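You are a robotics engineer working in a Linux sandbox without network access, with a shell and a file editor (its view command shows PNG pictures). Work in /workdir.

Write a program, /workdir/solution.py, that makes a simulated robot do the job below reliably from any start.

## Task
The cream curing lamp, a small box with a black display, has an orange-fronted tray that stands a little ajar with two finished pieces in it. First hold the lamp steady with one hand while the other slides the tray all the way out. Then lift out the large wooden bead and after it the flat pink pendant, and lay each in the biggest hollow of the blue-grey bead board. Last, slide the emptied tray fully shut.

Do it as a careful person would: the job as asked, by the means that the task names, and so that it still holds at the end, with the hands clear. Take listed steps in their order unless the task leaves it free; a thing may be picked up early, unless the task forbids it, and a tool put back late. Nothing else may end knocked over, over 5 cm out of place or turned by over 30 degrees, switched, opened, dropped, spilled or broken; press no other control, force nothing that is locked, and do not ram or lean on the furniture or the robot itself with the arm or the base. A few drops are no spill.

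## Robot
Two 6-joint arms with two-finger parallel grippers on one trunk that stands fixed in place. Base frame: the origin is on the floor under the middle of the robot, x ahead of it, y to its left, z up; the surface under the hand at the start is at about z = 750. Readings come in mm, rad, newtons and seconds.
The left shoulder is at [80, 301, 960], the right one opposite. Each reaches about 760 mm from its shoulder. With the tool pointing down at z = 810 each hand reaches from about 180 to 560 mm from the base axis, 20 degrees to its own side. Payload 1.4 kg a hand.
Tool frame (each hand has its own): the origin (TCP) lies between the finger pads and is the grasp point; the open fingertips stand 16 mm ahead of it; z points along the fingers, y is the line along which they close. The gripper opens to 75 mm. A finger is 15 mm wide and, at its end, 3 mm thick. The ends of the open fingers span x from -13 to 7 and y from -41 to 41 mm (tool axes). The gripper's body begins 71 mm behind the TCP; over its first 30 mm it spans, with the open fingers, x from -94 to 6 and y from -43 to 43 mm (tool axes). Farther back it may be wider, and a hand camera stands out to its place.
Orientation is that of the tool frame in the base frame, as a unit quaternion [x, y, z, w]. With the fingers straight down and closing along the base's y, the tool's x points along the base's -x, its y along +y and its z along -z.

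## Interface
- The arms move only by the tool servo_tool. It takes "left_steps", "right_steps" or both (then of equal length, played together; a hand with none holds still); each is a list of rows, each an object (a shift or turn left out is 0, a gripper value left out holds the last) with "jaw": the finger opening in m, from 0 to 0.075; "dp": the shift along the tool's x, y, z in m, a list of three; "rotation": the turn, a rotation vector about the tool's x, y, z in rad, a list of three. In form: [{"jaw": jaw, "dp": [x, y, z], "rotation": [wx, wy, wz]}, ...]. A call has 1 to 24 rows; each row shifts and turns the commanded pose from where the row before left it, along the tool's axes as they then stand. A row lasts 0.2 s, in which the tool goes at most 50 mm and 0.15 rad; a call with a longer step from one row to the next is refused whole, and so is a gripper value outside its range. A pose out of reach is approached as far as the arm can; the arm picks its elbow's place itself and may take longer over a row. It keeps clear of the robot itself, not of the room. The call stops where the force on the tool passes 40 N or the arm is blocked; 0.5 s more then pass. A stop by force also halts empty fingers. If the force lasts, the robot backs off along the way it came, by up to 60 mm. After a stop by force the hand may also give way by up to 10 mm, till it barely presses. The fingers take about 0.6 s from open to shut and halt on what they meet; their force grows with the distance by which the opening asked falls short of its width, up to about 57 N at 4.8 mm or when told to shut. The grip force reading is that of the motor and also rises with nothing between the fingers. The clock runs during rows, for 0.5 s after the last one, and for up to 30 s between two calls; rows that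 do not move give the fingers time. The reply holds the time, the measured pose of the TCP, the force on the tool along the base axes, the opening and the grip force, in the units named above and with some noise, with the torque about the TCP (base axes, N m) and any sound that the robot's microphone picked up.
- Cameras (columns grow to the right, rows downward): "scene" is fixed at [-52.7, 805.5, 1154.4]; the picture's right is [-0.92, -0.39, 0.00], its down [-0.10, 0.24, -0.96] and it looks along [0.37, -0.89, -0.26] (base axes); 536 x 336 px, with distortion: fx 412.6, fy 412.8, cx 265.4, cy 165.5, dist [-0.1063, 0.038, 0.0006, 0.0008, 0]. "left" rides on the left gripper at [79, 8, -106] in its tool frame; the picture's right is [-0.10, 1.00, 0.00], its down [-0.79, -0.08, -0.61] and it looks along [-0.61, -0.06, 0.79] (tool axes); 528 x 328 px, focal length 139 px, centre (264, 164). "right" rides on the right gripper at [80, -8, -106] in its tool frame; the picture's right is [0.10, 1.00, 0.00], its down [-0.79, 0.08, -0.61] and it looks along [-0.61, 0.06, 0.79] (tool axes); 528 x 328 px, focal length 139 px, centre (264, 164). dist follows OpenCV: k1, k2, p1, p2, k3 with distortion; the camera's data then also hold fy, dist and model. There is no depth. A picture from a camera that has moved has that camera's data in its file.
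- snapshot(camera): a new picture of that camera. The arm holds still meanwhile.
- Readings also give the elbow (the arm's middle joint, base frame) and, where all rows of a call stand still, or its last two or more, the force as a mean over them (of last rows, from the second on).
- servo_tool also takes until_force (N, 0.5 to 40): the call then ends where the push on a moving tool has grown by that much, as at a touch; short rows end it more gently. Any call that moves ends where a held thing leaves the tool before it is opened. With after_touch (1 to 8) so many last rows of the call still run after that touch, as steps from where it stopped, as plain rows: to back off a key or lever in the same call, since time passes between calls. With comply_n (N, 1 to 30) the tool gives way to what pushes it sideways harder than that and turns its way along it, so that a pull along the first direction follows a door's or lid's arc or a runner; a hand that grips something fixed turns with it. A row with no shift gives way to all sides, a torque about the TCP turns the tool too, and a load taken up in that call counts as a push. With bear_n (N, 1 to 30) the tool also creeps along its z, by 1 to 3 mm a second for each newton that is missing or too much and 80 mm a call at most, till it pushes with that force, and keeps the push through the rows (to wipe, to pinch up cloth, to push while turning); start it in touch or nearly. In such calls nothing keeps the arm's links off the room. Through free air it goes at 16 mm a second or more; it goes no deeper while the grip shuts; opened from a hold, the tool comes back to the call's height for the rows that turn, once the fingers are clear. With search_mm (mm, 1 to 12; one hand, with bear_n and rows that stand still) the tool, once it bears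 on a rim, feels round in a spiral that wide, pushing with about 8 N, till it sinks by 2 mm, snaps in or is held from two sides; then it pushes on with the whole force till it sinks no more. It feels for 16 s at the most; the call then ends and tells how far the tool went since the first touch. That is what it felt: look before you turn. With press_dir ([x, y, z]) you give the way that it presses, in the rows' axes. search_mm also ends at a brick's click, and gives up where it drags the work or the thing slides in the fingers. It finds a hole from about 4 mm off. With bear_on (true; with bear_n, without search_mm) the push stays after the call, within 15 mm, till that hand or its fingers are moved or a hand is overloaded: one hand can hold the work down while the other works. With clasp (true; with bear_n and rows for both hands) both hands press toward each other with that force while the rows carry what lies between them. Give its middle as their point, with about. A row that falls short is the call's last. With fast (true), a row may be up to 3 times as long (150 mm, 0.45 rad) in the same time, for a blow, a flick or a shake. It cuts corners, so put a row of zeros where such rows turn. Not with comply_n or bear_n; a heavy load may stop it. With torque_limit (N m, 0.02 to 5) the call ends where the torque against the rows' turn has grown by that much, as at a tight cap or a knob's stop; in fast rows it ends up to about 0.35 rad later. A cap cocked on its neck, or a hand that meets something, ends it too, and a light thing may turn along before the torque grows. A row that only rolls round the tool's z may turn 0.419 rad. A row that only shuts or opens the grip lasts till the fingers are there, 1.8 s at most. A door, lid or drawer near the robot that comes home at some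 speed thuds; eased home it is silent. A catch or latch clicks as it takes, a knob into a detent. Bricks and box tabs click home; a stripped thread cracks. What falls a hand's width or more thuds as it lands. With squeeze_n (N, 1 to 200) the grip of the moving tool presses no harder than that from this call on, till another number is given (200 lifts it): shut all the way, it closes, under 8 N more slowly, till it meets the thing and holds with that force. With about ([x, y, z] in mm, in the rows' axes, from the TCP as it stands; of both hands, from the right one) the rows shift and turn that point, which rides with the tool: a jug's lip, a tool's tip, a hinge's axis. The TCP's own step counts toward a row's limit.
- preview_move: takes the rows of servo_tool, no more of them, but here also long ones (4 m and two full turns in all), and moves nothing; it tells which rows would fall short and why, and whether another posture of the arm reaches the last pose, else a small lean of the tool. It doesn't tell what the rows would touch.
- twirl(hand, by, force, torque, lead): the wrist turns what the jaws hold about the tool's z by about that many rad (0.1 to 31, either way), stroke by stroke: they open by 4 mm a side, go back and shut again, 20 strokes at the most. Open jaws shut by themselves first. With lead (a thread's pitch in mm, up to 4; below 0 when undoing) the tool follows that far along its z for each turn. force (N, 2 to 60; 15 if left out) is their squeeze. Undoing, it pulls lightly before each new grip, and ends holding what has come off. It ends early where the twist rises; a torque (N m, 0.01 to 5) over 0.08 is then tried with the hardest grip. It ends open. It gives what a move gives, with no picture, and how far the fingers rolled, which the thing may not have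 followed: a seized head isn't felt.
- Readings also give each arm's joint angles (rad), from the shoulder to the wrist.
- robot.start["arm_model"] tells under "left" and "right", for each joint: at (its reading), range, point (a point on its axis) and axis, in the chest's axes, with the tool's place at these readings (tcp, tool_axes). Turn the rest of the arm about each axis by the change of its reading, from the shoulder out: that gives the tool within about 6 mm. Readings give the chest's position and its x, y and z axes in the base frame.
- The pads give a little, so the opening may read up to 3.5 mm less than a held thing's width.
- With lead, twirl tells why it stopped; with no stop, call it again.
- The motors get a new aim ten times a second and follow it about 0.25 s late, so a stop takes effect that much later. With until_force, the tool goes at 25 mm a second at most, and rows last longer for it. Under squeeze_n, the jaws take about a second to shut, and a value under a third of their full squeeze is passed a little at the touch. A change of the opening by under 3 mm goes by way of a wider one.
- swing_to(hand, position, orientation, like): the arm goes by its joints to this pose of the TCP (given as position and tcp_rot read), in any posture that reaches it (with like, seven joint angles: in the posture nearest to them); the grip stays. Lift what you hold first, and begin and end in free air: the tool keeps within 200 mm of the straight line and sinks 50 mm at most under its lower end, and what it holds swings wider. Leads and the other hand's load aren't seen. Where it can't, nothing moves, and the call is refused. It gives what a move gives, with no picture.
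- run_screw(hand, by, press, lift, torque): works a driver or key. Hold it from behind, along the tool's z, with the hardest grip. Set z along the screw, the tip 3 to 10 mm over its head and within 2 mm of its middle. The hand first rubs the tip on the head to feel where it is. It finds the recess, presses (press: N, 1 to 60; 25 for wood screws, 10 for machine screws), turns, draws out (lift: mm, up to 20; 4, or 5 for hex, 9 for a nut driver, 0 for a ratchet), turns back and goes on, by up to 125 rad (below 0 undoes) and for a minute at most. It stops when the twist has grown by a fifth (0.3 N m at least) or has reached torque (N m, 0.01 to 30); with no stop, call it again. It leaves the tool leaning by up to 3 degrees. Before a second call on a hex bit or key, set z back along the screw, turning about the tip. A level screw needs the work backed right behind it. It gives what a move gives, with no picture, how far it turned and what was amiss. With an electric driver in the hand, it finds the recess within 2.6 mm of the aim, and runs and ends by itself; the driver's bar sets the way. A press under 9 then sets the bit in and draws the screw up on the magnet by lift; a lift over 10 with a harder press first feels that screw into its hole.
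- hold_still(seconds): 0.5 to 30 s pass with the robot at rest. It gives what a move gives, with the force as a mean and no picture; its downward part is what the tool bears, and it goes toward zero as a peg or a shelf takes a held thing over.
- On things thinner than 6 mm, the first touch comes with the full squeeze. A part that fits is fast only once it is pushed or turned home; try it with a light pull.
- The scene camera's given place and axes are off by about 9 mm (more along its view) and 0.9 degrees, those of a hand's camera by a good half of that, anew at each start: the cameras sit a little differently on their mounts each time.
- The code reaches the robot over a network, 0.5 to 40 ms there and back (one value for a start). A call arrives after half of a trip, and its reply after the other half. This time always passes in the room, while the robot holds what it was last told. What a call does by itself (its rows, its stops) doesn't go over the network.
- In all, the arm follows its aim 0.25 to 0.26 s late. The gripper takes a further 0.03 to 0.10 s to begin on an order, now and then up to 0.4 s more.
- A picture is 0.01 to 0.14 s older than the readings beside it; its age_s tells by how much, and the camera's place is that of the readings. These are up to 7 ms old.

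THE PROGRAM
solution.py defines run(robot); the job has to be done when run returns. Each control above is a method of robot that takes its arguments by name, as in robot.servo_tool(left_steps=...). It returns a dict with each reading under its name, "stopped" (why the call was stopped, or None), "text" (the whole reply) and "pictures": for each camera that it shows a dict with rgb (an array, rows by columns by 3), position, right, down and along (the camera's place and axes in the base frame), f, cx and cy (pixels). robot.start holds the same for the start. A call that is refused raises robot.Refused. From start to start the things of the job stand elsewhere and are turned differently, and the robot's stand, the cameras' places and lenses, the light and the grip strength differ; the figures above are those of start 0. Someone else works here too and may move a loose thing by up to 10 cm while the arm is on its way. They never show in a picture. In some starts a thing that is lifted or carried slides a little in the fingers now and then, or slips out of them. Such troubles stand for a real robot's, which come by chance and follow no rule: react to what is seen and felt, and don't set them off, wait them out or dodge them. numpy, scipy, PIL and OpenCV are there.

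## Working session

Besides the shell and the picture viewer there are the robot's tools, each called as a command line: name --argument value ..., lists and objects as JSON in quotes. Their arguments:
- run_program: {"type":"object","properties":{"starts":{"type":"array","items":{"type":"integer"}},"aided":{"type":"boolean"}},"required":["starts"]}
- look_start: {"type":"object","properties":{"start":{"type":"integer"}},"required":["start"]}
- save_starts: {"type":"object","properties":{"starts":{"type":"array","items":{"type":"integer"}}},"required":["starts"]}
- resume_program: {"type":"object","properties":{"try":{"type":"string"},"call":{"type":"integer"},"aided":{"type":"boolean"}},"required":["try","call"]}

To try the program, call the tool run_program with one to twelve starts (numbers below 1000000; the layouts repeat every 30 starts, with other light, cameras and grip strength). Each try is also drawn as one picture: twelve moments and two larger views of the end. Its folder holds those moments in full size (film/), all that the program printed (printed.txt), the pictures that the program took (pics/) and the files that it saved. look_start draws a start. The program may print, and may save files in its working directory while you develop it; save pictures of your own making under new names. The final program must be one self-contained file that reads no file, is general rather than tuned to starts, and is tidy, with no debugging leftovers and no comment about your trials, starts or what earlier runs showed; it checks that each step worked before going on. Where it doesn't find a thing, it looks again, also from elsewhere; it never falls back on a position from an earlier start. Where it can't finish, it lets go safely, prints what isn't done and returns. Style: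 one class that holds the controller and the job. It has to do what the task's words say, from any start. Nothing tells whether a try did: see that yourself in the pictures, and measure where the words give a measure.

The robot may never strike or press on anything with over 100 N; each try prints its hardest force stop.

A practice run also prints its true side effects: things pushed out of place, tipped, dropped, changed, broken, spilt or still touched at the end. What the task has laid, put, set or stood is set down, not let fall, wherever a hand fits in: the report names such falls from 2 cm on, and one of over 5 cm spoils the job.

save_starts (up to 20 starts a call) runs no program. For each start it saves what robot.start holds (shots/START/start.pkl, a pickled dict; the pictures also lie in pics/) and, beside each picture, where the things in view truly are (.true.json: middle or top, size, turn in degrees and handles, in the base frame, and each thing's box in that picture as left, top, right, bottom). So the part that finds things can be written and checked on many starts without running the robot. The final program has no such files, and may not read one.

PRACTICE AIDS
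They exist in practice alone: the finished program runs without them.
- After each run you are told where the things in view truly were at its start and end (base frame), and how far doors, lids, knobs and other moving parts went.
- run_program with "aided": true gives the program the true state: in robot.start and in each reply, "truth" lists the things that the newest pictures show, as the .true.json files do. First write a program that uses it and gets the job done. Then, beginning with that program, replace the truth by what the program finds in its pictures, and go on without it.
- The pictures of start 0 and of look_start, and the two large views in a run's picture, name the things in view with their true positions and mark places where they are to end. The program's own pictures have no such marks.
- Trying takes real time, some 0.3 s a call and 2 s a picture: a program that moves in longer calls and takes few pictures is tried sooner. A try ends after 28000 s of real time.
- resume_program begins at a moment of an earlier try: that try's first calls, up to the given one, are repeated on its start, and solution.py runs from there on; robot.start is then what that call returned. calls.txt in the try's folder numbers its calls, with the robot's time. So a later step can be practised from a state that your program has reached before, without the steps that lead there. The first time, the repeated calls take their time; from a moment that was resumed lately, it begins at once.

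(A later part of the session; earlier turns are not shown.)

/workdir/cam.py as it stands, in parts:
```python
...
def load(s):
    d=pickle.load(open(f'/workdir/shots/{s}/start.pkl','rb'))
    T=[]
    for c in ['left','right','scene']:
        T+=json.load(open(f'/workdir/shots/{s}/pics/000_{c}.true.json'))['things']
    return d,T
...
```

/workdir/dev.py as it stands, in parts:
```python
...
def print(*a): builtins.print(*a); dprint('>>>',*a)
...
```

```bash
cd /workdir; wc -l src/*; cat src/g_piece.py
```

```text
   68 src/a_head.py
  200 src/b_geom.py
  320 src/c_vision.py
  271 src/d_est.py
  229 src/e_move.py
  263 src/f_tray.py
  317 src/g_piece.py
    4 src/z_tail.py
 1672 total

    # ------------------------------------------------------------ the pieces

    def in_tray(self):
        return resting("tray", "lamp", 0, -10 - self.travel, TRAY_FLOOR)

    def see_other(self, view, name):
        """Keep track of the piece that is not the named one, which may have shifted on what it lies on."""
        for other in set(PIECES) - {name}:
            last = self.pieces.get(other, self.in_tray())
            place = self.see_piece(view, other, self.where(last), 90)
            if place and place.on == last.on and place.thing in view.fitted:
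                self.pieces[other] = place

    def look_for(self, name, around, distance, radius, eyes):
        """Look at a place from a new side; where the piece lies if it shows within the radius, else None."""
        view = self.look_at(self.free_hands(), [self.where(around) + [0, 0, 4]], distance, eyes)
        eyes.append(self.eye(view)[:3, 3])
        for thing in ("lamp", "board"):
            self.observe(view, thing, search=thing == around.thing)
        self.see_other(view, name)
        place = self.see_piece(view, name, self.where(around), radius)
        if place and place.on == "table":
            place.room = self.table_room(view, self.where(place), 150, PIECES[name].width + 3)
        return place

    def find_piece(self, name):
        """Look for a piece where it was last, then in the tray and the hollow, then farther and farther round."""
        last, eyes = self.pieces.get(name, self.in_tray()), []
        place = self.look_for(name, last, 200, 70, eyes)
        x, y, _ = self.where(last)
        rings = [(x + out * np.cos(angle), y + out * np.sin(angle)) for out in (150, 320) for angle in np.arange(6) * 60 * DEG]
        for around in [last, self.in_tray(), resting("big hollow", "board", 0, 45, HOLLOW_FLOOR)] + [
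                resting("table", "table", x, y, 0) for x, y in rings if 150 < x < 750 and abs(y) < 650]:
            if place is None:
                glimpse = self.look_for(name, around, 270, 200, eyes)
                place = glimpse and self.look_for(name, glimpse, 200, 25, [])
        if place is None:
            raise RuntimeError(f"the {name} was not found")
        self.pieces[name] = place
        return place

    def grasp(self, place, yaw, lean, lift=0.0):
        """The tool with its fingertips on either side of a place, so far above what the piece rests on."""
        x, y, z = self.where(place)
        return tool_pose(x, y, z + TIP_RADIUS + lift, yaw, lean)

    def finger_room(self, name, place, points):
        """Least distance of finger points from all that stands higher than a place."""
        gaps = [np.full(points.shape[:-2], 99.0)]
        if place.on != "lamp top":
            gaps += self.lamp_gap(points, 0, self.travel)
        if place.on == "tray":
            there = local(self.frame("lamp"), points)
            inside = -box_distance(there, slid(block(PAN_FLOOR, -99, 99), self.travel))
            gaps.append(np.maximum(inside, there[..., 2] - PAN[1, 2]).min(-1))
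        if place.on in ("big hollow", "small hollow", "table"):
            there = local(self.frame("board"), points)
            inside = [-box_distance(there, block(area, -99, 99)) for area in [BIG_HOLLOW, *SMALL_HOLLOWS]]
            gaps.append(np.max([box_distance(there, block(BOARD, 0, BOARD_TOP)), *inside], 0).min(-1))
        for other in set(self.pieces) - {name}:
            centre = self.where(self.pieces[other]) + [0, 0, 4]
            gaps.append(np.linalg.norm(points - centre, axis=-1).min(-1) - PIECES[other].width / 2)
        return np.min(gaps, 0)

    def grasps(self, hand, name, places):
        """The ways for a hand to have a piece between its fingers at the places: the best heading for each lean."""
        found = []
        for place in places:
            point = self.where(place)
            x, y = point[:2] - self.arms[hand].base
            turns = np.arange(-110, 111, 10)[:, None] * DEG
            yaws = np.arctan2(y, x) + turns
            goal = self.grasp(place, yaws, LEANS)
            cost = np.maximum(self.strain(hand, goal, self.travel), self.strain(hand, raised(goal)))
            cost += 1.5 * LEANS ** 2 + 0.2 * turns ** 2
            fingers = carry(goal, finger_points(PIECES[name].width + 16).reshape(-1, 3))
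            room = self.finger_room(name, place, fingers)
            cost += 0.35 * crowding(np.maximum(room, 0), 8) + 0.6 * np.maximum(-room, 0)
            if place.room:
                cost += 0.3 * crowding(np.maximum(place.room(fingers), fingers[..., 2] - TABLE - 55).min(-1), 25)
            for above in (raised(goal), pose(z=34) @ goal):
                eyes = (above @ self.mounts[hand])[..., :3, 3]
                cost += 0.7 * self.hidden(point + [0, 0, 4], eyes) + 1.5 * self.veiled(name, place, eyes)
            if place.loop is not None:
                loop = self.frame(place.thing)[:3, :2] @ [np.cos(place.loop), np.sin(place.loop)]
                cost += 35 * np.maximum(np.abs(goal[..., :3, 1] @ loop) - 0.7, 0) ** 2
            for closing in self.failed_grasps:
                cost += 1.5 * (goal[..., :3, 1] @ closing) ** 12
            found += [SimpleNamespace(cost=cost[k, j], hand=hand, place=place, yaw=yaws[k, 0], lean=LEANS[j])
                      for j, k in enumerate(cost.argmin(0)) if cost[k, j] < COST_LIMIT]
        return found

    def is_free(self, name, place, room):
        """Whether the other piece is at least that far from a place."""
        return all(np.linalg.norm(self.where(place) - self.where(self.pieces[other])) > room for other in set(self.pieces) - {name})

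    def hollow_places(self, name):
        """Places on the big hollow's floor that leave room for, or are clear of, the other piece."""
        spots = [(-30, 44), (-20, 44), (20, 44), (30, 44), (-8, 40), (8, 40), (-38, 32), (38, 56), (38, 32), (-38, 56)]
        places = [resting("big hollow", "board", x, y, HOLLOW_FLOOR) for x, y in spots]
        return [place for place in places if self.is_free(name, place, 35)][:4]

    def relay_places(self):
        """Bare spots of the table that both hands reach."""
        middle = np.array([420.0, 0.0, TABLE])
        view = self.look_at(self.free_hands(), [middle], 330)
        self.observe(view, "lamp", search=False)
        table_room = self.table_room(view, middle, 300)
        points = middle + np.mgrid[-170:171:10, -170:171:10, 0:1].reshape(3, -1).T
        room = table_room(points)
        for thing, box in (("lamp", LAMP_BODY + [[0, -25 - self.travel, 0], [0, 0, 0]]), ("board", block(BOARD, 0, BOARD_TOP))):
            room = np.minimum(room, box_distance(local(self.frame(thing), points), box))
        reach = np.max([np.linalg.norm(points[:, :2] - arm.base, axis=1) for arm in self.arms.values()], 0)
        score = np.where(room > 32, np.minimum(room, 70) - 0.3 * np.maximum(reach, 490), -np.inf)
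        places = []
        while len(places) < 8 and np.isfinite(score.max()):
            best = points[score.argmax()]
            places.append(resting("table", "table", *best[:2], 0))
            places[-1].room = table_room
            score[np.linalg.norm(points - best, axis=1) < 45] = -np.inf
        return places

    def pair(self, picks, lays):
        """The cheapest pick and lay that one hand can join without tilting the piece much; its cost is infinite if none can."""
        pairs = [SimpleNamespace(cost=pick.cost + lay.cost + 12 * (pick.lean - lay.lean) ** 2, pick=pick, lay=lay)
                 for pick in picks for lay in lays if pick.hand == lay.hand and abs(pick.lean - lay.lean) < 0.45]
        return min(pairs, key=lambda pair: pair.cost, default=SimpleNamespace(cost=np.inf, pick=None, lay=None))

    def plan_carry(self, name):
        """How to pick a piece up, and the spot of the table for a change of hands if no hand serves both ends well."""
        place = self.pieces[name]
        picks = [pick for hand in HANDS for pick in self.grasps(hand, name, [place])]
        lays = [lay for hand in HANDS for lay in self.grasps(hand, name, self.hollow_places(name))]
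        # A touch on the tray rocks the light lamp and tugs at its cord, so the other hand needs room to steady it.
        for pick in picks if place.on == "tray" else []:
            hold = self.plan_hold(OTHER[pick.hand], self.grasp(place, pick.yaw, pick.lean)[None])[1]
            pick.cost += hold / 2 if hold < HOLD_LIMIT - 1 else COST_LIMIT
        direct = self.pair(picks, lays)
        plans = [(direct.cost, direct.pick, [])]
        if direct.pick is None or direct.pick.cost > 0.75 * COST_LIMIT and place.on == "tray":
            for spot in self.relay_places():
                there = [grasp for hand in HANDS for grasp in self.grasps(hand, name, [spot])]
                room = spot.room(self.where(spot)[None])[0]
                for hand in HANDS:
                    first = self.pair([pick for pick in picks if pick.hand == hand], there)
                    second = self.pair(there, [lay for lay in lays if lay.hand != hand])
                    plans.append((first.cost + second.cost + 0.6 * crowding(room, 70), first.pick, [spot]))
                    if np.isfinite(first.cost + second.cost): self.say('relay', hand, spot.at, room, first.cost, second.cost)  #DEV
        cost, pick, relay = min(plans, key=lambda plan: plan[0])
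        if np.isinf(cost):
            raise RuntimeError(f"no hand can bring the {name} to the hollow")
        self.say('carry', pick.hand, cost, pick.cost, pick.lean, relay and relay[0].at)  #DEV
        return pick, relay

    def aim_anew(self, name, pick):
        """Correct a pick by a new picture of the hand's own camera; true if that shows the piece."""
        view, before = self.snapshot(pick.hand), self.where(pick.place)
        if pick.place.thing != "table":
            self.observe(view, pick.place.thing, search=False)
        eye, plane = self.eye(view), pose(*before) @ pose(z=PIECES[name].middle)
        sight = (plane[:3, 3] - eye[:3, 3]) / np.linalg.norm(plane[:3, 3] - eye[:3, 3])
        place = self.see_piece(view, name, before, 24)
        colour, valid, _ = plan_view(view, np.linalg.solve(eye, plane), PIECES[name].radius, 1.5, view.channels[name])
        hidden = self.hidden(plane[:3, 3], eye[:3, 3]) or self.veiled(name, pick.place, eye[:3, 3])
        if place is None and (hidden or np.mean((colour > 0.15) | ~valid) > 0.3):
            return False
        if place is None or np.linalg.norm(self.where(place) - before) > 14:
            raise RuntimeError(f"the {name} is no longer where it was")
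        # A flat view tells less of the distance along it.
        along = sight * [1, 1, 0] / np.hypot(*sight[:2])
        doubt = max(1 - 2 * sight[2] ** 2, 0) * along * ((self.where(place) - before) @ along)
        place.at -= doubt @ self.frame(place.thing)[:3, :3]
        place.room = pick.place.room
        self.pieces[name] = pick.place = place
        return True

    def lower(self, hand, goal, lift):
        """Come down in shrinking steps to so far above a goal, and rest there without pressing."""
        self.move(hand, pose(z=lift + 6) @ goal, 4)
        for _ in range(3):
            if -self.miss(hand, goal)[2] > lift + 1.0:
                self.move(hand, pose(z=lift) @ goal, 1.5)
                self.note2('lower', hand, goal)  #DEV
        self.relax(hand)

    def pick_up(self, name):
        pick, relay = self.plan_carry(name)
        hand, piece = pick.hand, PIECES[name]
        self.failed_grasps = self.failed_grasps[-3:] + [self.grasp(pick.place, pick.yaw, pick.lean)[:3, 1]]
        self.park(OTHER[hand])
        self.go(hand, raised(self.grasp(pick.place, pick.yaw, pick.lean)), jaw=75)
        if not self.aim_anew(name, pick) and pick.place.thing != "table":
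            self.stays(pick.place.thing, hand)
        # Grip higher if the lamp is not steadied, and lower after a miss.
        steady = pick.place.on != "tray" or self.steady_lamp(OTHER[hand], self.grasp(pick.place, pick.yaw, pick.lean))
        lift = piece.lift + 0.7 * (not steady) - (len(self.failed_grasps) - 1) * (2.0 if pick.place.on == "table" else 0.8)
        self.move(hand, self.grasp(pick.place, pick.yaw, pick.lean, 36), 12, jaw=piece.width + 16)
        self.aim_anew(name, pick)
        self.move(hand, self.grasp(pick.place, pick.yaw, pick.lean, 20), 6, tolerance=2)
        goal = self.grasp(pick.place, pick.yaw, pick.lean)
        self.lower(hand, goal, lift)
        self.note2('pick', hand, goal)  #DEV
        self.laid.discard(name)
        shut = self.grip(hand, 0, squeeze_n=SQUEEZE)
        self.note2('gripped', hand, goal)  #DEV
        if not (shut and 0.55 * piece.width < self.jaws[hand] < piece.width + 8):
            self.grip(hand, piece.width + 16)
            raise RuntimeError(f"the fingers missed the {name}")
        self.failed_grasps = []
        self.held = SimpleNamespace(name=name, hand=hand, lean=pick.lean, cost=0.0, elsewhere=relay or [pick.place],
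                                    lift=np.clip(-self.miss(hand, goal)[2], 0, 6), leeway=7.0)
        self.move(hand, self.grasp(pick.place, pick.yaw, pick.lean, 20), 5)
        self.rise(hand)
        self.check_hold()
        self.park(OTHER[hand])

    def check_hold(self):
        """If the fingers have shut on nothing, note that the piece has fallen from where the hand is."""
        held = self.held
        if held and self.jaws[held.hand] < 0.4 * PIECES[held.name].width:
            x, y, _ = carry(self.tool(held.hand), TIP)
            self.pieces[held.name] = self.resting_place([x, y, TABLE + 999], [x, y, TABLE], held.name)
            self.held = None
            raise RuntimeError(f"the {held.name} slipped out of the fingers")

    def lay_down(self, places):
        """Set the held piece down at one of the places; false if the hand reaches none of them."""
        name, hand = self.held.name, self.held.hand
        lay = self.pair([self.held], self.grasps(hand, name, places)).lay
        if lay is None:
            return False
        self.park(OTHER[hand])
        self.go(hand, raised(self.grasp(lay.place, lay.yaw, lay.lean)))
        if lay.place.thing != "table":
            self.see_other(self.stays(lay.place.thing, hand), name)
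        self.move(hand, self.grasp(lay.place, lay.yaw, lay.lean, 36), 12)
        view = self.snapshot(hand)
        if lay.place.thing != "table" and not self.observe(view, lay.place.thing, search=False):
            self.stays(lay.place.thing, hand)
        self.see_other(view, name)
        if not self.is_free(name, lay.place, 28):
            raise RuntimeError(f"the place for the {name} is taken")
        self.move(hand, self.grasp(lay.place, lay.yaw, lay.lean, 20), 6, tolerance=2.5)
        goal = self.grasp(lay.place, lay.yaw, lay.lean)
        self.lower(hand, goal, self.held.lift)
        self.note2('lay', hand, goal)  #DEV
        self.check_hold()
        # The height of bare table is known less well than that of a thing in view.
        if -self.miss(hand, goal)[2] > self.held.lift + self.held.leeway + 7 * (lay.place.on == "table"):
            self.held.leeway += 4
            raise RuntimeError(f"the {name} has come down on something")
        self.grip(hand, PIECES[name].width + 12)
        self.pieces[name], self.held = lay.place, None
        self.laid.add(name)
        self.move(hand, pose(z=20) @ goal, 6)
        self.rise(hand)
        return True

    def bring(self, name):
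        """Take a piece toward the big hollow unless it has been laid there and is seen there; true in that case."""
        if self.held is None:
            place = self.find_piece(name)
            if name in self.laid and place.on == "big hollow" and within(BIG_FLOOR, *place.at[:2], -4):
                return True
            self.pick_up(name)
        else:
            self.see_other(self.inspect("board"), name)
        if not self.lay_down(self.hollow_places(name)) and not self.lay_down(self.held.elsewhere):
            raise RuntimeError(f"there is nowhere to set the {name} down")
        return False

    def let_go(self):
        """Set a piece that is still held down where it came from or on bare table; true once the hands are empty."""
        return self.held is None or self.lay_down(self.held.elsewhere + self.relay_places())

    # ------------------------------------------------------------ the job

    def recover(self):
        """After a trouble, let the arms come to rest, lift both hands clear and take command of them afresh."""
        self.call("hold_still", seconds=1.5)
        self.attempt(self.check_hold)
        for hand in HANDS:
            self.attempt(self.rise, hand)
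        self.command = dict.fromkeys(HANDS)

    def attempt(self, action, *arguments):
        """The action's result, or None after a trouble, which is told."""
        try:
            return action(*arguments)
        except (RuntimeError, ValueError, self.robot.Refused) as trouble:
            print(f"Trouble: {trouble}.")
            return None

    def achieve(self, tries, step, *arguments):
        """Repeat a step, which looks first and acts if it must, till it finds its aim met."""
        for _ in range(tries):
            met = self.attempt(step, *arguments)
            if met:
                return True
            if met is None:
                self.recover()
            if self.jammed:
                break
        return False

    def run(self):
        steps = [("find the lamp and the board", 2, self.find_things), ("slide the tray out", 6, self.open_tray),
                 ("lay the bead in the big hollow", 12, self.bring, "bead"),
                 ("lay the pendant in the big hollow", 12, self.bring, "pendant"), ("shut the tray", 6, self.shut_tray),
                 *((f"see that the {name} still lies in the big hollow", 6, self.bring, name) for name in PIECES)]
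        while steps and self.achieve(*steps[0][1:]):
            steps.pop(0)
        self.achieve(4, self.let_go)
        for hand in HANDS:
            self.attempt(self.park, hand)
        print("Not done: " + "; ".join(step[0] for step in steps) + "." if steps else "The job is done.")
```

View /workdir/runs/063_start343/film.png

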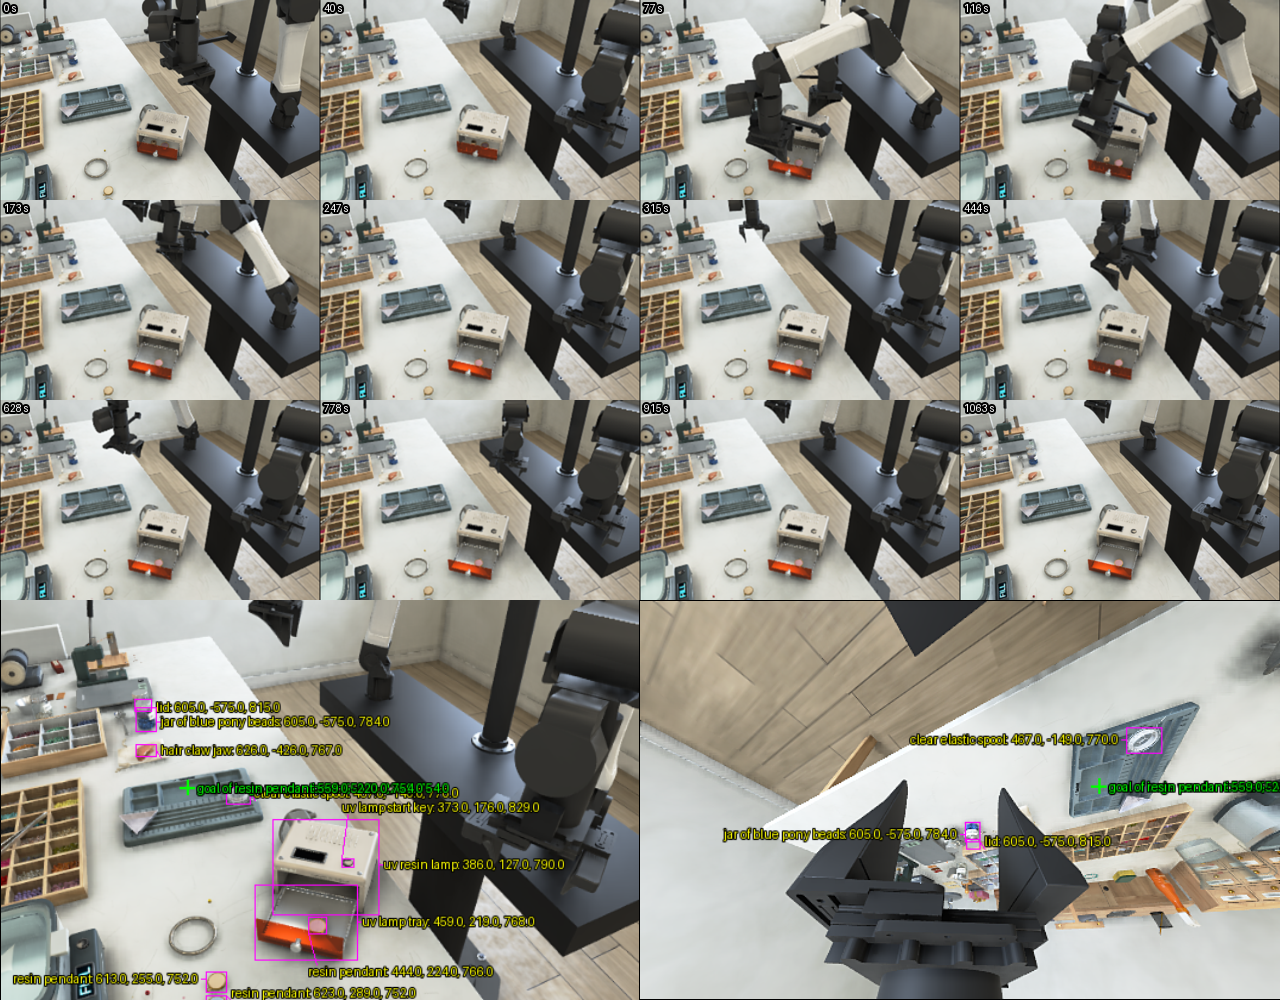

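```bash
cd /workdir; head -c 9000 runs/063_start343/calls.txt | cut -c1-200 | head -130; cat src/f_tray.py
```

```text
1 3.9 s swing_to
2 7.2 s servo_tool
3 7.9 s swing_to
4 11.7 s servo_tool
5 13.7 s hold_still
6 13.7 s snapshot
7 17.4 s servo_tool
8 19.4 s hold_still
9 19.5 s snapshot
10 25.1 s servo_tool
11 30.4 s servo_tool
12 30.4 s snapshot
13 32.3 s servo_tool
14 32.4 s snapshot
15 40.4 s servo_tool
16 45.9 s servo_tool
17 49.6 s servo_tool
18 49.7 s snapshot
19 51.4 s servo_tool
20 52.5 s servo_tool
21 53.2 s servo_tool
22 55.6 s servo_tool
23 59.1 s servo_tool
24 59.2 s snapshot
25 60.7 s servo_tool
26 60.7 s snapshot
27 62.1 s servo_tool
28 62.8 s servo_tool
29 64.5 s servo_tool
30 66.9 s servo_tool
31 70.6 s servo_tool
32 73.4 s servo_tool
33 74.7 s servo_tool
34 76.9 s servo_tool
35 79.0 s servo_tool
36 84.3 s servo_tool
37 88.1 s servo_tool
38 90.4 s servo_tool
39 92.4 s hold_still
40 92.5 s snapshot
41 94.8 s servo_tool
42 96.8 s hold_still
43 96.9 s snapshot
44 103.8 s servo_tool
45 103.8 s snapshot
46 110.3 s servo_tool
47 110.3 s snapshot
48 116.2 s servo_tool
49 117.6 s servo_tool
50 117.6 s snapshot
51 118.9 s servo_tool
52 120.0 s servo_tool
53 122.2 s servo_tool
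54 122.2 s snapshot
55 124.2 s servo_tool
56 124.2 s snapshot
57 125.8 s servo_tool
58 127.1 s servo_tool
59 128.4 s servo_tool
60 129.6 s servo_tool
61 130.3 s servo_tool
62 132.2 s servo_tool
63 133.8 s servo_tool
64 135.9 s servo_tool
65 138.1 s servo_tool
66 143.4 s servo_tool
67 144.8 s servo_tool
68 148.3 s servo_tool
69 150.5 s servo_tool
70 150.5 s snapshot
71 151.9 s servo_tool
72 152.6 s servo_tool
73 153.8 s servo_tool
74 155.7 s servo_tool
75 156.5 s servo_tool
76 157.4 s servo_tool
77 158.7 s servo_tool
78 161.3 s servo_tool
79 164.8 s servo_tool
80 166.8 s hold_still
81 166.8 s snapshot
82 172.5 s servo_tool
83 175.1 s servo_tool
84 177.1 s hold_still
85 177.1 s snapshot
86 181.3 s servo_tool
87 181.3 s snapshot
88 185.9 s servo_tool
89 191.3 s servo_tool
90 193.3 s hold_still
91 193.3 s snapshot
92 196.4 s servo_tool
93 196.4 s snapshot
94 198.7 s servo_tool
95 198.7 s snapshot
96 201.4 s servo_tool
97 201.4 s snapshot
98 207.4 s servo_tool
99 208.2 s servo_tool
100 208.2 s snapshot
101 211.6 s servo_tool
102 211.7 s snapshot
103 215.3 s servo_tool
104 215.3 s snapshot
105 220.1 s servo_tool
106 223.0 s servo_tool
107 223.0 s snapshot
108 226.5 s servo_tool
109 230.4 s servo_tool
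110 230.5 s snapshot
111 232.8 s hold_still
112 233.8 s swing_to
113 237.3 s servo_tool
114 237.3 s snapshot
115 241.2 s servo_tool
116 241.2 s snapshot
117 247.0 s servo_tool
118 247.7 s swing_to
119 251.9 s servo_tool
120 253.9 s hold_still
121 253.9 s snapshot
122 258.6 s servo_tool
123 262.7 s servo_tool
124 264.7 s hold_still
125 264.8 s snapshot
126 267.3 s servo_tool
127 269.3 s hold_still
128 269.3 s snapshot
129 274.4 s servo_tool
130 274.4 s snapshot

    # ------------------------------------------------------------ finding the lamp and the board

    def free_hands(self):
        return [hand for hand in HANDS if not self.holds(hand)]

    def survey(self, thing):
        """Search the table for the lamp or the board, first where a picture hinted at it."""
        spots = [(430, 100), (450, -160), (300, -350), (560, 180), (560, -20), (300, 330), (500, -380), (300, 0)]
        spots.sort(key=lambda spot: spot[1] * (1 if thing == "board" else -1))
        eyes = []
        for spot in spots + spots[:4]:
            if thing in self.found:
                return
            score, hint = max(self.hints[thing], key=lambda hint: hint[0], default=(0, None))
            self.hints[thing].clear()
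            point = hint if score > 8 and len(eyes) % 3 < 2 else np.array([*spot, TABLE])
            view = self.look_at(self.free_hands(), [point], 340, eyes)
            eyes.append(self.eye(view)[:3, 3])
            self.observe(view, thing)
        if thing not in self.found:
            raise RuntimeError(f"the {thing} was not found")

    def inspect(self, thing, hands=None):
        """Measure the board, or the lamp and its tray, from close by; look from elsewhere if need be; the last view."""
        eyes = []
        for distance in (215, 280, 340, 240):
            self.survey(thing)
            front = [(x, PANEL[0, 1] - self.travel - 1, z) for x, z in ((-55, 56), (0, 40), (55, 56))]
            marks = LAMP_MARKS + front if thing == "lamp" else [(0, 15, BOARD_TOP)]
            view = self.look_at(hands or self.free_hands(), carry(self.frame(thing), marks),
                                distance + 40 * (thing == "board"), eyes)
            eyes.append(self.eye(view)[:3, 3])
            fit = self.observe(view, thing)
            if fit and fit.sure and (thing == "board" or fit.travel is not None or hands):
                return view
            if not fit and len(eyes) == 3:
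                self.found.discard(thing)
        raise RuntimeError(f"the {thing} was not seen clearly")

    def find_things(self):
        views = [self.make_view(camera, picture) for camera, picture in self.first_pictures.items()]
        self.first_pictures = {}
        for thing in ("lamp", "board"):
            for view in views:
                self.observe(view, thing)
        self.inspect("board")
        # Both hands work at the lamp, so both cameras have to have seen it.
        for hand in ("right", "left"):
            self.inspect("lamp", [hand])
        return True

    def stays(self, thing, hand):
        """Check by a new picture that the lamp or the board still stands where the plan has it; that view."""
        marks = np.array([[-60, 0, 0], [60, 0, 0]])
        before = carry(self.frame(thing), marks)
        view = next((view for view in map(self.snapshot, (hand, "scene", OTHER[hand])) if self.observe(view, thing)), None)
        if view is None:
            raise RuntimeError(f"the {thing} is not to be seen where it was")
        if np.linalg.norm(carry(self.frame(thing), marks) - before, axis=1).max() > 15:
            raise RuntimeError(f"the {thing} is no longer where it was")
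        return view

    # ------------------------------------------------------------ the tray

    def hook_poses(self, v, travel):
        """Poses in which one finger dips in behind the tray's front, and has drawn it all the way out."""
        x, gap, yaw, lean, tilt, swing = v
        point = (TIP[0], np.sign(np.cos(yaw)) * HOOK_JAW / 2, TIP[2])
        point = np.broadcast_arrays(*point)
        inside = tool_pose(x, PANEL[1, 1] - travel + gap, 47, yaw, lean, tilt, point)
        outside = tool_pose(x, PANEL[1, 1] - TRAY_STROKE, 47, yaw, lean, tilt + swing, point)
        # A tilted finger meets the front's top edge before its tip does.
        outside[..., 1, 3] += np.maximum(0, 10 * outside[..., 1, 2] / -outside[..., 2, 2])
        return self.frame("lamp") @ inside, self.frame("lamp") @ outside

    def plan_hold(self, hand, tools):
        """How a hand best presses on the lamp (in its frame) while the other works at these tool poses, and the cost."""
        def hold(x, y, yaw, lean, tilt):
            return tool_pose(x, y, LAMP_TOP + TIP_RADIUS, yaw, lean, tilt)

        def cost(x, y, *turns):
            tool = self.frame("lamp") @ hold(x, y, *turns)
            total = (x ** 2 + (y - 20) ** 2) / 50 ** 2 + 5 * slant(tool) ** 2
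            total += crowding(np.hypot(x - START_KEY[0], y - START_KEY[1]) - 20, 20)
            return total + np.maximum(self.strain(hand, tool, self.travel, swept),
                                      self.strain(hand, raised(tool, TRANSIT + 10), None, swept))

        worker = self.arms[OTHER[hand]]
        swept = arm_spheres(worker, inverse(worker, np.r_[tools, raised(tools)])[0])
        best, total = self.search(cost, (-58, -8, -np.pi, -0.3, -0.55), (58, 43, np.pi, 0.6, 0.55))
        return hold(*best), total

    def plan_opening(self):
        """Choose the hand that pulls, its hook, and where and how the other presses on the lamp."""
        travel, plans = self.travel, []
        fingers = finger_points(HOOK_JAW).reshape(-1, 3)

        def cost(*v):
            inside, outside = self.hook_poses(v, travel)
            total = 0.5 * (v[0] / 40) ** 2 + 4 * (v[2] - heading) ** 2 + 2 * v[3] ** 2 + 6 * v[4] ** 2 + 3 * v[5] ** 2
            gap = np.min([self.lamp_gap(carry(pose(z=up) @ inside, fingers), 0, travel) for up in (0, 8, 25)], (0, 1))
            total += crowding(gap, 5) + 0.1 * crowding(gap, 8)
            return total + np.max([self.strain(hand, inside, travel), self.strain(hand, outside, TRAY_STROKE),
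                                   *(self.strain(hand, raised(end)) for end in (inside, outside))], 0)

        for hand in HANDS:
            for heading in (0, np.pi):
                hook, total = self.search(cost, (-42, 2, heading - 0.4, -0.2, -0.3, -0.3),
                                          (42, max(min(travel - 4, 14), 3), heading + 0.4, 0.55, 0.3, 0.3))
                if total < COST_LIMIT:
                    hold, more = self.plan_hold(OTHER[hand], np.array(self.hook_poses(hook, travel)))
                    plans.append(SimpleNamespace(cost=total + more, puller=hand, holder=OTHER[hand], hook=hook, hold=hold))
        if not plans:
            raise RuntimeError("the tray is out of reach")
        return min(plans, key=lambda plan: plan.cost)

    def hold_lamp(self, hand, hold, depth):
        """Press the shut fingertips on the lamp's top, by aiming that far below it."""
        self.go(hand, raised(self.frame("lamp") @ hold, TRANSIT + 10), jaw=75)
        self.stays("lamp", hand)
        goal = self.frame("lamp") @ hold
        self.grip(hand, 0)
        self.move(hand, pose(z=14) @ goal, 10, tolerance=3)
        self.move(hand, pose(z=-depth) @ goal, 4)
        self.note2('hold', hand, goal)  #DEV
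        if abs(self.miss(hand, goal)[2]) > 6:
            raise RuntimeError("the hand does not rest on the lamp")
        return True

    def steady_lamp(self, hand, grasp):
        """Rest a hand on the lamp if there is room beside the other hand's grasp; true in that case."""
        hold, cost = self.plan_hold(hand, grasp[None])
        self.say('steady', hand, cost, hold[:3, 3], slant(hold))  #DEV
        steady = cost < HOLD_LIMIT and self.attempt(self.hold_lamp, hand, hold, 8)
        if not steady:
            self.park(hand)
        self.observe(self.snapshot(OTHER[hand]), "lamp", search=False)
        return steady

    def push_on(self, hand, goal, way, lag):
        """Slide the tray to the goal, and aim ever farther beyond till its stop holds the fingers back by that lag."""
        self.move(hand, goal, 5)
        for beyond in lag + np.array([3.5, 6.5, 9.5]):
            aim = pose(*(way * beyond)) @ goal
            self.move(hand, aim, 1.3)
            self.note2('leaned', hand, goal)  #DEV
            if lag < self.miss(hand, aim) @ way < beyond + 4:
                break

    def pull_tray(self):
        """Hold the lamp with one hand, and draw the tray out with a finger of the other."""
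        plan = self.plan_opening()
        self.say('plan', plan.cost, plan.puller, plan.hook, plan.hold[:3, 3], slant(plan.hold))  #DEV
        hand = plan.puller
        self.park(hand)
        self.hold_lamp(plan.holder, plan.hold, 12)
        self.go(hand, raised(self.hook_poses(plan.hook, self.travel)[0]), jaw=HOOK_JAW)
        self.stays("lamp", hand)
        self.move(hand, pose(z=32) @ self.hook_poses(plan.hook, self.travel)[0], 12)
        self.observe(self.snapshot(hand), "lamp", search=False)
        inside, outside = self.hook_poses(plan.hook, self.travel)
        self.move(hand, pose(z=22) @ inside, 6, tolerance=2)
        self.move(hand, inside, 5)
        self.note2('hook', hand, inside)  #DEV
        if np.linalg.norm(self.miss(hand, inside)) > 7:
            raise RuntimeError("the finger did not get in behind the tray's front")
        way = -self.frame("lamp")[:3, 1]
        under_way = inside @ from_twist(twist_between(inside, outside) * min(0.8, 24 / (TRAY_STROKE - self.travel)))
        self.slid_from.append(self.travel)
        self.move(hand, under_way, 4)
        self.note2('under way', hand, under_way)  #DEV
        if self.miss(hand, under_way) @ way > 10:
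            self.relax(hand)
            raise RuntimeError("the tray does not slide")
        self.push_on(hand, outside, way, 5.0)
        self.travel = TRAY_STROKE
        self.move(hand, pose(*(-6 * way)) @ outside, 3)
        self.rise(hand)
        self.park(plan.holder)

    def try_slide(self, slide):
        """Slide the tray, unless it has twice refused to move on from where it stands."""
        self.jammed = sum(abs(self.travel - earlier) < 2 for earlier in self.slid_from) > 1
        if not self.jammed:
            slide()

    def open_tray(self):
        """Pull the tray out unless it is seen to be; true in that case."""
        self.inspect("lamp")
        if self.travel > TRAY_STROKE - 2.5:
            return True
        self.try_slide(self.pull_tray)
        return False

    def push_pose(self, x, z, yaw, lean, tilt, travel):
        """The shut fingers against the outside of the tray's front, in the lamp's frame."""
        tool = tool_pose(x, 0, z, yaw, lean, tilt)
        points = carry(tool, finger_points(0, 30).reshape(-1, 3))
        before = (points[..., 2] < PANEL[1, 2] + 1) & (np.abs(points[..., 0]) < PANEL[1, 0] + 1)
        tool[..., 1, 3] += PANEL[0, 1] - travel - np.where(before, points[..., 1], -99).max(-1)
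        return tool

    def plan_shutting(self):
        lamp, travel, plans = self.frame("lamp"), self.travel, []
        fingers = finger_points(0, 30).reshape(-1, 3)

        def ends(x, z, yaw, lean, tilt, more_lean, more_tilt):
            return self.push_pose(x, z, yaw, lean + more_lean, tilt + more_tilt, travel), self.push_pose(x, z, yaw, lean, tilt, 0)

        def cost(*v):
            out, shut = ends(*v)
            total = (v[0] / 60) ** 2 + 2 * slant(shut) ** 2 + 3 * (v[5] ** 2 + v[6] ** 2) + ((v[1] - 38) / 15) ** 2
            points = carry(shut, fingers)
            shielded = (points[..., 2] < PANEL[1, 2] + 6) & (np.abs(points[..., 0]) < PANEL[1, 0] + 1)
            total += crowding(np.where(shielded, 99, box_distance(points, LAMP_BODY, 6)).min(1), 7)
            total += ((PANEL[0, 1] - carry(shut, TIP)[:, 1]) / 12) ** 2
            total += 3 * self.blindness(hand, raised(lamp @ pose(y=-14) @ out), carry(lamp, LAMP_MARKS))
            for tool, at in ((out, travel), (shut, 0)):
                total += crowding(box_distance(carry(tool, fingers), slid(KNOB, at)).min(1), 6)
            return total + np.max([self.strain(hand, lamp @ pose(y=-14) @ out, travel), self.strain(hand, lamp @ shut, 0),
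                                   *(self.strain(hand, raised(lamp @ pose(y=-14) @ end)) for end in (out, shut))], 0)

        for hand in HANDS:
            v, total = self.search(cost, (-48, 30, -np.pi, -0.25, -0.45, -0.3, -0.3), (48, 46, np.pi, 0.5, 0.45, 0.3, 0.3))
            plans.append((total, hand, *ends(*v)))
            self.say('shut plan', total, hand, v)  #DEV
        total, *plan = min(plans, key=lambda plan: plan[0])
        if total > 1.5 * COST_LIMIT:
            raise RuntimeError("the tray's front is out of reach")
        return plan

    def push_tray(self):
        """Ease the tray home with the shut fingers."""
        hand, out, shut = self.plan_shutting()
        self.park(OTHER[hand])
        clear = pose(y=-14)
        self.go(hand, raised(self.frame("lamp") @ clear @ out), jaw=75)
        self.stays("lamp", hand)
        lamp = self.frame("lamp")
        self.grip(hand, 0)
        self.move(hand, pose(z=36) @ lamp @ clear @ out, 12, tolerance=4)
        self.move(hand, lamp @ clear @ out, 8)
        self.note2('front', hand, lamp @ clear @ out)  #DEV
        if self.miss(hand, lamp @ clear @ out)[2] < -8:
            raise RuntimeError("the fingers did not get down before the tray's front")
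        self.slid_from.append(self.travel)
        self.travel = 0.0
        self.push_on(hand, lamp @ shut, lamp[:3, 1], 2.5)
        self.move(hand, lamp @ clear @ shut, 5)
        self.rise(hand)

    def shut_tray(self):
        """Push the tray in unless it is seen to be shut; true in that case."""
        self.inspect("lamp")
        if self.travel < 1.5:
            return True
        self.try_slide(self.push_tray)
        return False

    def note2(self, *a): pass  #DEV
    def say(self, *a): pass  #DEV
    def note4(self, *a): pass  #DEV
```

```bash
cd /workdir; cat mont.py; ls runs/063_start343/pics/*.png | head -40; cat src/e_move.py
```

```text
import sys,numpy as np
from PIL import Image, ImageDraw
def mont(files,out,cols=3,scale=1.0,crop=None):
    ims=[]
    for f in files:
        im=Image.open(f).convert('RGB') if isinstance(f,str) else Image.fromarray(f)
        if crop: im=im.crop(crop)
        im=im.resize((int(im.width*scale),int(im.height*scale)),Image.BICUBIC)
        if isinstance(f,str): ImageDraw.Draw(im).text((2,2),f[-34:],fill=(255,255,0))
        ims.append(im)
    w=max(i.width for i in ims);h=max(i.height for i in ims)
    rows=(len(ims)+cols-1)//cols
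    M=Image.new('RGB',(w*cols,h*rows))
    for k,i in enumerate(ims): M.paste(i,((k%cols)*w,(k//cols)*h))
    M.save(out)
if __name__=='__main__':
    mont(sys.argv[4:],sys.argv[1],int(sys.argv[2]),float(sys.argv[3]))
runs/063_start343/pics/000_left.png
runs/063_start343/pics/000_right.png
runs/063_start343/pics/000_scene.png
runs/063_start343/pics/008_right.png
runs/063_start343/pics/012_right.png
runs/063_start343/pics/017_left.png
runs/063_start343/pics/019_left.png
runs/063_start343/pics/025_right.png
runs/063_start343/pics/033_left.png
runs/063_start343/pics/035_left.png
runs/063_start343/pics/054_left.png
runs/063_start343/pics/058_left.png
runs/063_start343/pics/061_left.png
runs/063_start343/pics/064_left.png
runs/063_start343/pics/068_right.png
runs/063_start343/pics/072_left.png
runs/063_start343/pics/075_left.png
runs/063_start343/pics/091_left.png
runs/063_start343/pics/104_left.png
runs/063_start343/pics/109_left.png
runs/063_start343/pics/111_left.png
runs/063_start343/pics/116_right.png
runs/063_start343/pics/119_right.png
runs/063_start343/pics/121_right.png
runs/063_start343/pics/123_right.png
runs/063_start343/pics/127_right.png
runs/063_start343/pics/129_right.png
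runs/063_start343/pics/131_right.png
runs/063_start343/pics/135_left.png
runs/063_start343/pics/138_right.png
runs/063_start343/pics/143_right.png
runs/063_start343/pics/145_right.png
runs/063_start343/pics/151_left.png
runs/063_start343/pics/156_right.png
runs/063_start343/pics/159_right.png
runs/063_start343/pics/161_right.png
runs/063_start343/pics/164_right.png
runs/063_start343/pics/166_right.png
runs/063_start343/pics/168_right.png
runs/063_start343/pics/170_right.png

    # ------------------------------------------------------------ moving

    def follow(self, hand, path, jaw=None, lead=1.0):
        """Run through joint angles, leading each joint by that share of the lag that its friction causes."""
        arm, q = self.arms[hand], self.joints[hand]
        if self.command[hand] is None:
            self.take_command(hand)
        drag, sag = joint_lags(arm, q)
        side = self.sides[hand]
        extra = np.clip(self.command[hand] - q - sag - side * drag, -drag, drag)
        aim, rows = forward(arm, self.command[hand])[0], []
        for target in np.asarray(path) - self.offsets(hand):
            drag, sag = joint_lags(arm, target)
            turned = np.clip(side + 4 * (target - q) / drag, -1, 1)
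            extra = extra * np.exp(-np.abs(target - q) / (15 * DEG) - 0.35 * np.abs(turned - side))
            creep = abs(target[2] - q[2]) / 0.025 * (min(target[2], q[2]) < STRETCHED)
            side, q = turned * lead, target
            lag = sag + side * drag + extra * lead
            goal = forward(arm, q + lag)[0]
            step = twist_between(aim, goal)
            for left in range(int(max(np.linalg.norm(step[:3]) / 48, np.linalg.norm(step[3:]) / 0.145, creep)) + 1, 0, -1):
                step = twist_between(aim, goal) / left
                rows.append({"dp": (step[:3] / 1000).tolist(), "rotation": step[3:].tolist()})
                aim = aim @ from_twist(step)
        before = self.joints[hand], self.command[hand], self.sides[hand]  #DEV
        if jaw is not None and not self.holds(hand):
            rows[0]["jaw"] = jaw / 1000
        self.command[hand] = None
        for first in range(0, len(rows), 24):
            reply = self.call("servo_tool", **{hand + "_steps": rows[first:first + 24]})
            if reply["stopped"]:
                raise RuntimeError(f"the {hand} hand was stopped: {reply['stopped']}")
            if "out of reach" in reply["text"]:
                self.margin += 0.0 if "other arm" in reply["text"] else 8.0
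                if np.linalg.norm(self.miss(hand, forward(arm, path[-1])[0])) > 15:
                    raise RuntimeError(f"the {hand} arm could not follow its way")
                return
        self.command[hand], self.sides[hand] = q + lag, side
        self.note4(hand, before, np.asarray(path) - self.offsets(hand), lead < 1)  #DEV

    def take_command(self, hand):
        """Set the arm's commanded pose, unknown at the start and after a stop, to a known one."""
        q = self.joints[hand]
        here = forward(self.arms[hand], q)[0]
        try:
            self.call("swing_to", hand=hand, position=here[:3, 3].tolist(), like=np.insert(q, 2, 0.0).tolist(),
                      orientation=Rotation.from_matrix(here[:3, :3]).as_quat().tolist())
        except self.robot.Refused as refusal:
            print(f"The {hand} arm goes on from its measured pose: {refusal}")
        self.command[hand], self.sides[hand] = q, np.zeros(6)

    def relax(self, hand):
        """Lead the joints by less than their friction, so that the hand stays where it is and presses on nothing."""
        self.follow(hand, [self.angles(hand)], lead=0.4)

    def holds(self, hand):
        return self.held is not None and self.held.hand == hand

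    def miss(self, hand, goal):
        """The way from the fingertips to where the goal has them."""
        return carry(goal, TIP) - carry(self.tool(hand), TIP)

    def move(self, hand, goal, step=20.0, tolerance=None, jaw=None):
        """Go straight to a pose in rows of the given length; then correct till it is met within the tolerance."""
        for _ in range(6 if tolerance else 1):
            here = self.tool(hand)
            way = twist_between(here, goal)
            shares = eased(max(np.linalg.norm(way[:3]) / step, np.linalg.norm(way[3:]) / 0.1))
            poses = np.array([here @ from_twist(way * share) for share in shares])
            path, short = inverse(self.arms[hand], poses, np.tile(self.angles(hand), (len(poses), 1)), 0.03)
            if short.max() > 5:
                raise RuntimeError(f"the {hand} hand cannot reach its goal")
            self.follow(hand, path, jaw)
            jaw = None
            if tolerance and np.linalg.norm(self.miss(hand, goal)) < tolerance:
                break
        if tolerance and np.linalg.norm(self.miss(hand, goal)) > tolerance + 5:
            self.command[hand] = None
            raise RuntimeError(f"the {hand} hand does not settle at its goal")

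    def rise(self, hand):
        """Lift the hand to the transit height: straight up, or drawing in if the arm is too short for that."""
        here, arm = self.tool(hand), self.arms[hand]
        way = TRANSIT - carry(here, TIP)[2]
        if way > 8:
            goals = pose(*np.outer(arm.base - here[:2, 3], [0, 0.03, 0.06, 0.1])) @ raised(here)
            short = inverse(arm, goals, np.tile(self.angles(hand), (len(goals), 1)), 0.03)[1]
            self.move(hand, goals[np.argmax(short < 2)], min(12, way / 6))

    def go(self, hand, goal, jaw=None):
        """Go by the joints to a pose at transit height or above, on a way that bends round the other arm."""
        def path(bend, shares):
            return start + (end - start) * shares[:, None] + bend[..., None, :] * np.sin(np.pi * shares)[:, None]

        def cost(*bend):
            bend = np.stack(bend, -1)
            q = path(bend, np.linspace(0, 1, 16)[1:-1])
            spheres = arm_spheres(arm, q)
            lowest = np.minimum((spheres[..., 2] - ARM_RADII).min(-1), carry(forward(arm, q)[0], TIP)[..., 2])
            total = crowding(arm_gap(spheres, other) - 10, 40) + crowding(self.frame_gap(hand, q), self.margin)
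            total += crowding(lowest - TRANSIT + 30, 25) + crowding(np.minimum(q - arm.limits[0], arm.limits[1] - q).min(-1), 0.04)
            return (total.mean(-1) + total.max(-1)) / 2 + (bend ** 2).sum(-1)

        self.rise(hand)
        arm, start = self.arms[hand], self.angles(hand)
        end, short = inverse(arm, goal, margin=0.05)
        if short > 5:
            raise RuntimeError(f"the {hand} hand cannot reach its goal")
        other, bend = arm_spheres(self.arms[OTHER[hand]], self.angles(OTHER[hand])), np.zeros(6)
        total = cost(*bend)
        if total > 0.3:
            widest = np.array([0.5, 0.7, 0.7, 0.4, 0.01, 0.8])
            other_bend, other_total = self.search(cost, -widest, widest, 300)
            self.say('bend', hand, total, other_total, other_bend)  #DEV
            if other_total < total:
                bend, total = other_bend, other_total
        if total > COST_LIMIT:
            raise RuntimeError(f"the {hand} hand has no free way to its goal")
        q = path(bend, np.linspace(0, 1, 40))
        lengths = (np.linalg.norm(np.diff(points, axis=0), axis=1).sum() for points in (forward(arm, q)[0][:, :3, 3] / 40, q / 0.13))
        self.follow(hand, path(bend, eased(max(lengths) + 1)), jaw)
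        if np.linalg.norm(self.miss(hand, goal)) > 25:
            self.command[hand] = None
            raise RuntimeError(f"the {hand} hand fell short of its goal")

    def park(self, hand):
        """Tuck the hand in at its own side, high above the table."""
        x, y = self.arms[hand].base
        goal = tool_pose(x + 190, y + 120 * np.sign(y), TABLE + 230, 0.56 * np.sign(y), 0.15)
        if np.linalg.norm(self.miss(hand, goal)) > 20:
            self.go(hand, goal, jaw=75)

    def grip(self, hand, jaw, **options):
        """Open or shut the fingers; false if that was cut short."""
        return not self.call("servo_tool", **{hand + "_steps": [{"jaw": min(jaw, 75) / 1000}]}, **options)["stopped"]

    # ------------------------------------------------------------ planning

    def search(self, cost, low, high, count=800):
        """The parameters between low and high that cost least, and their cost."""
        low, high = np.array(low, float), np.array(high, float)
        trials = self.rng.uniform(low, high, (count, len(low)))
        costs = cost(*trials.T)
        for spread in (0.15, 0.1, 0.06, 0.04, 0.02):
            best = np.argsort(costs)[:12]
            more = np.repeat(trials[best], 12, 0)
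            more = np.clip(more + spread * (high - low) * self.rng.normal(size=more.shape), low, high)
            trials, costs = np.r_[trials[best], more], np.r_[costs[best], cost(*more.T)]
        return trials[costs.argmin()], costs.min()

    def frame_gap(self, hand, q):
        """How far the hand stays outside the room that the robot keeps round its beam, post and shoulder."""
        arm = self.arms[hand]
        tool = forward(arm, q)[0]
        centres, radii = carry(tool, HAND_SPHERES[:, :3]), HAND_SPHERES[:, 3]
        shoulder = np.hypot(np.linalg.norm(centres[..., :2] - arm.base, axis=-1), np.maximum(centres[..., 2] - 1000, 0))
        body = np.min([box_distance(centres, BEAM) - 10, box_distance(centres, POST) - 10, shoulder - 48], 0) - radii
        fingers = box_distance(carry(tool, finger_points(75, 6).reshape(-1, 3)), BEAM) - 8
        return np.minimum(body.min(-1), fingers.min(-1))

    def lamp_gap(self, points, radii, travel):
        """Least distance of spheres from the lamp's body, and from the tray's front."""
        points = local(self.frame("lamp"), points)
        front = np.minimum(box_distance(points, slid(PANEL, travel)), box_distance(points, slid(KNOB, travel), 5))
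        return (box_distance(points, LAMP_BODY, 6) - radii).min(-1), (front - radii).min(-1)

    def strain(self, hand, goal, travel=None, other=None):
        """Cost of tool poses for reach and for the room round the hand's body and camera."""
        q, short = inverse(self.arms[hand], goal, margin=0.09)
        spheres = arm_spheres(self.arms[hand], q)
        cost = np.where(short > 0.5, COST_LIMIT + short, 0)
        cost += 5 * np.maximum(0.9 - q[..., 2], 0) ** 2 + 25 * np.maximum(STRETCHED - q[..., 2], 0) ** 2
        cost += crowding(self.frame_gap(hand, q), self.margin)
        cost += 0.3 * crowding((spheres[..., 2] - ARM_RADII).min(-1) - TABLE, 70)
        if travel is not None:
            cost += crowding(np.minimum(*self.lamp_gap(spheres, ARM_RADII, travel)), 12)
        if other is not None:
            gap = arm_gap(spheres, other)
            cost += crowding(gap + 15, 80) + 0.5 * crowding(gap - 20, 20)
        return cost

    def hidden(self, point, eyes):
        """Whether the beam, the lamp or the tray's front hides a point from the eyes."""
        hidden = behind_box(point, eyes, BEAM)
        if "lamp" in self.found:
            point, eyes = local(self.frame("lamp"), point), local(self.frame("lamp"), eyes)
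            for box in (LAMP_BODY, slid(PANEL, self.travel)):
                grown = box + [[-12, -12, 0], [12, 12, 0]]
                hidden |= behind_box(point, eyes, grown if box_distance(point, grown) > 0 else box - [0, 0, 1])
        return hidden

    def blindness(self, hand, tools, points):
        """Cost of tool poses for each of the points that the hand's camera would not show."""
        eyes = tools @ self.mounts[hand]
        total = 0.0
        for point in points:
            right, down, ahead = np.einsum("...i,...ij->j...", point - eyes[..., :3, 3], eyes[..., :3, :3])
            off = np.maximum(np.abs(np.arctan2(down, ahead) - SIGHT) - 0.3, np.abs(np.arctan2(right, ahead)) - 0.9)
            total += np.maximum(np.clip(off / 0.12, 0, 1), self.hidden(point, eyes[..., :3, 3]))
        return total / len(points)

    def look_at(self, hands, points, distance, avoid=()):
        """Take a picture of some points from about that distance, from as steeply above as one of the hands can."""
        def goal(x, y, z, yaw, lean):
            return tool_pose(middle[0] + x, middle[1] + y, z, yaw, lean)

        def cost(*v):
            tool = goal(*v)
            eye = tool @ self.mounts[hand]
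            ray = middle - eye[:, :3, 3]
            right, down, ahead = np.einsum("ni,nij->jn", ray, eye[:, :3, :3])
            length = np.linalg.norm(ray, axis=1)
            total = 25 * (np.arctan2(down, ahead) - SIGHT) ** 2 + 6 * np.arctan2(right, ahead) ** 2
            total += 12 * np.log(length / distance) ** 2 + 3 * np.arccos(-ray[:, 2] / length) ** 2
            total += 0.1 * (3 - np.einsum("nij,ij->n", tool[:, :3, :3], self.tool(hand)[:3, :3]))
            for earlier in avoid:
                total += 4 * np.exp(-((eye[:, :3, 3] - earlier) ** 2).sum(1) / 90 ** 2)
            return total + 6 * self.blindness(hand, tool, points) + self.strain(hand, tool)

        middle = np.mean(points, 0)
        options = {}
        for hand in hands:
            best, total = self.search(cost, (-260, -260, TRANSIT, -np.pi, -0.15), (200, 260, TABLE + 300, np.pi, 0.6))
            options[hand] = total + 0.003 * np.linalg.norm(self.miss(hand, goal(*best))), goal(*best)
        hand = min(options, key=lambda hand: options[hand][0])
        self.park(OTHER[hand])
        self.go(hand, options[hand][1], jaw=75)
        return self.snapshot(hand)
```

```bash
cd /workdir; P=runs/063_start343/pics; python3 mont.py /tmp/m.png 3 1.0 $P/054_left.png $P/058_left.png $P/061_left.png $P/064_left.png $P/068_right.png $P/072_left.png $P/075_left.png $P/091_left.png $P/104_left.png $P/109_left.png $P/111_left.png $P/116_right.png; ls runs/063_start343/film; for f in 054_left 058_left 061_left 064_left 068_right 072_left 075_left 091_left 104_left 109_left 111_left 116_right; do python3 -c "
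import json,sys
d=json.load(open('$P/$f.json')); print('$f',d.get('position'),d.get('time_s'), list(d.keys()) if '$f'=='054_left' else '')"; done
```

```text
00_0s.png
01_40s.png
02_77s.png
03_116s.png
04_173s.png
05_247s.png
06_315s.png
07_444s.png
08_628s.png
09_778s.png
10_915s.png
11_1063s.png
054_left [403.4, 210.2, 1024.4] None ['position', 'right', 'down', 'along', 'f', 'cx', 'cy', 'age_s']
058_left [445.9, 213.1, 985.1] None 
061_left [447.8, 50.3, 1056.1] None 
064_left [386.4, 265.5, 948.0] None 
068_right [306.3, 147.2, 985.9] None 
072_left [385.6, 266.0, 948.2] None 
075_left [388.2, 270.8, 894.4] None 
091_left [217.8, -4.6, 880.2] None 
104_left [272.2, -82.8, 983.1] None 
109_left [153.9, -144.9, 1027.1] None 
111_left [420.1, 192.1, 1024.6] None 
116_right [542.6, -208.3, 1020.6] None 
```

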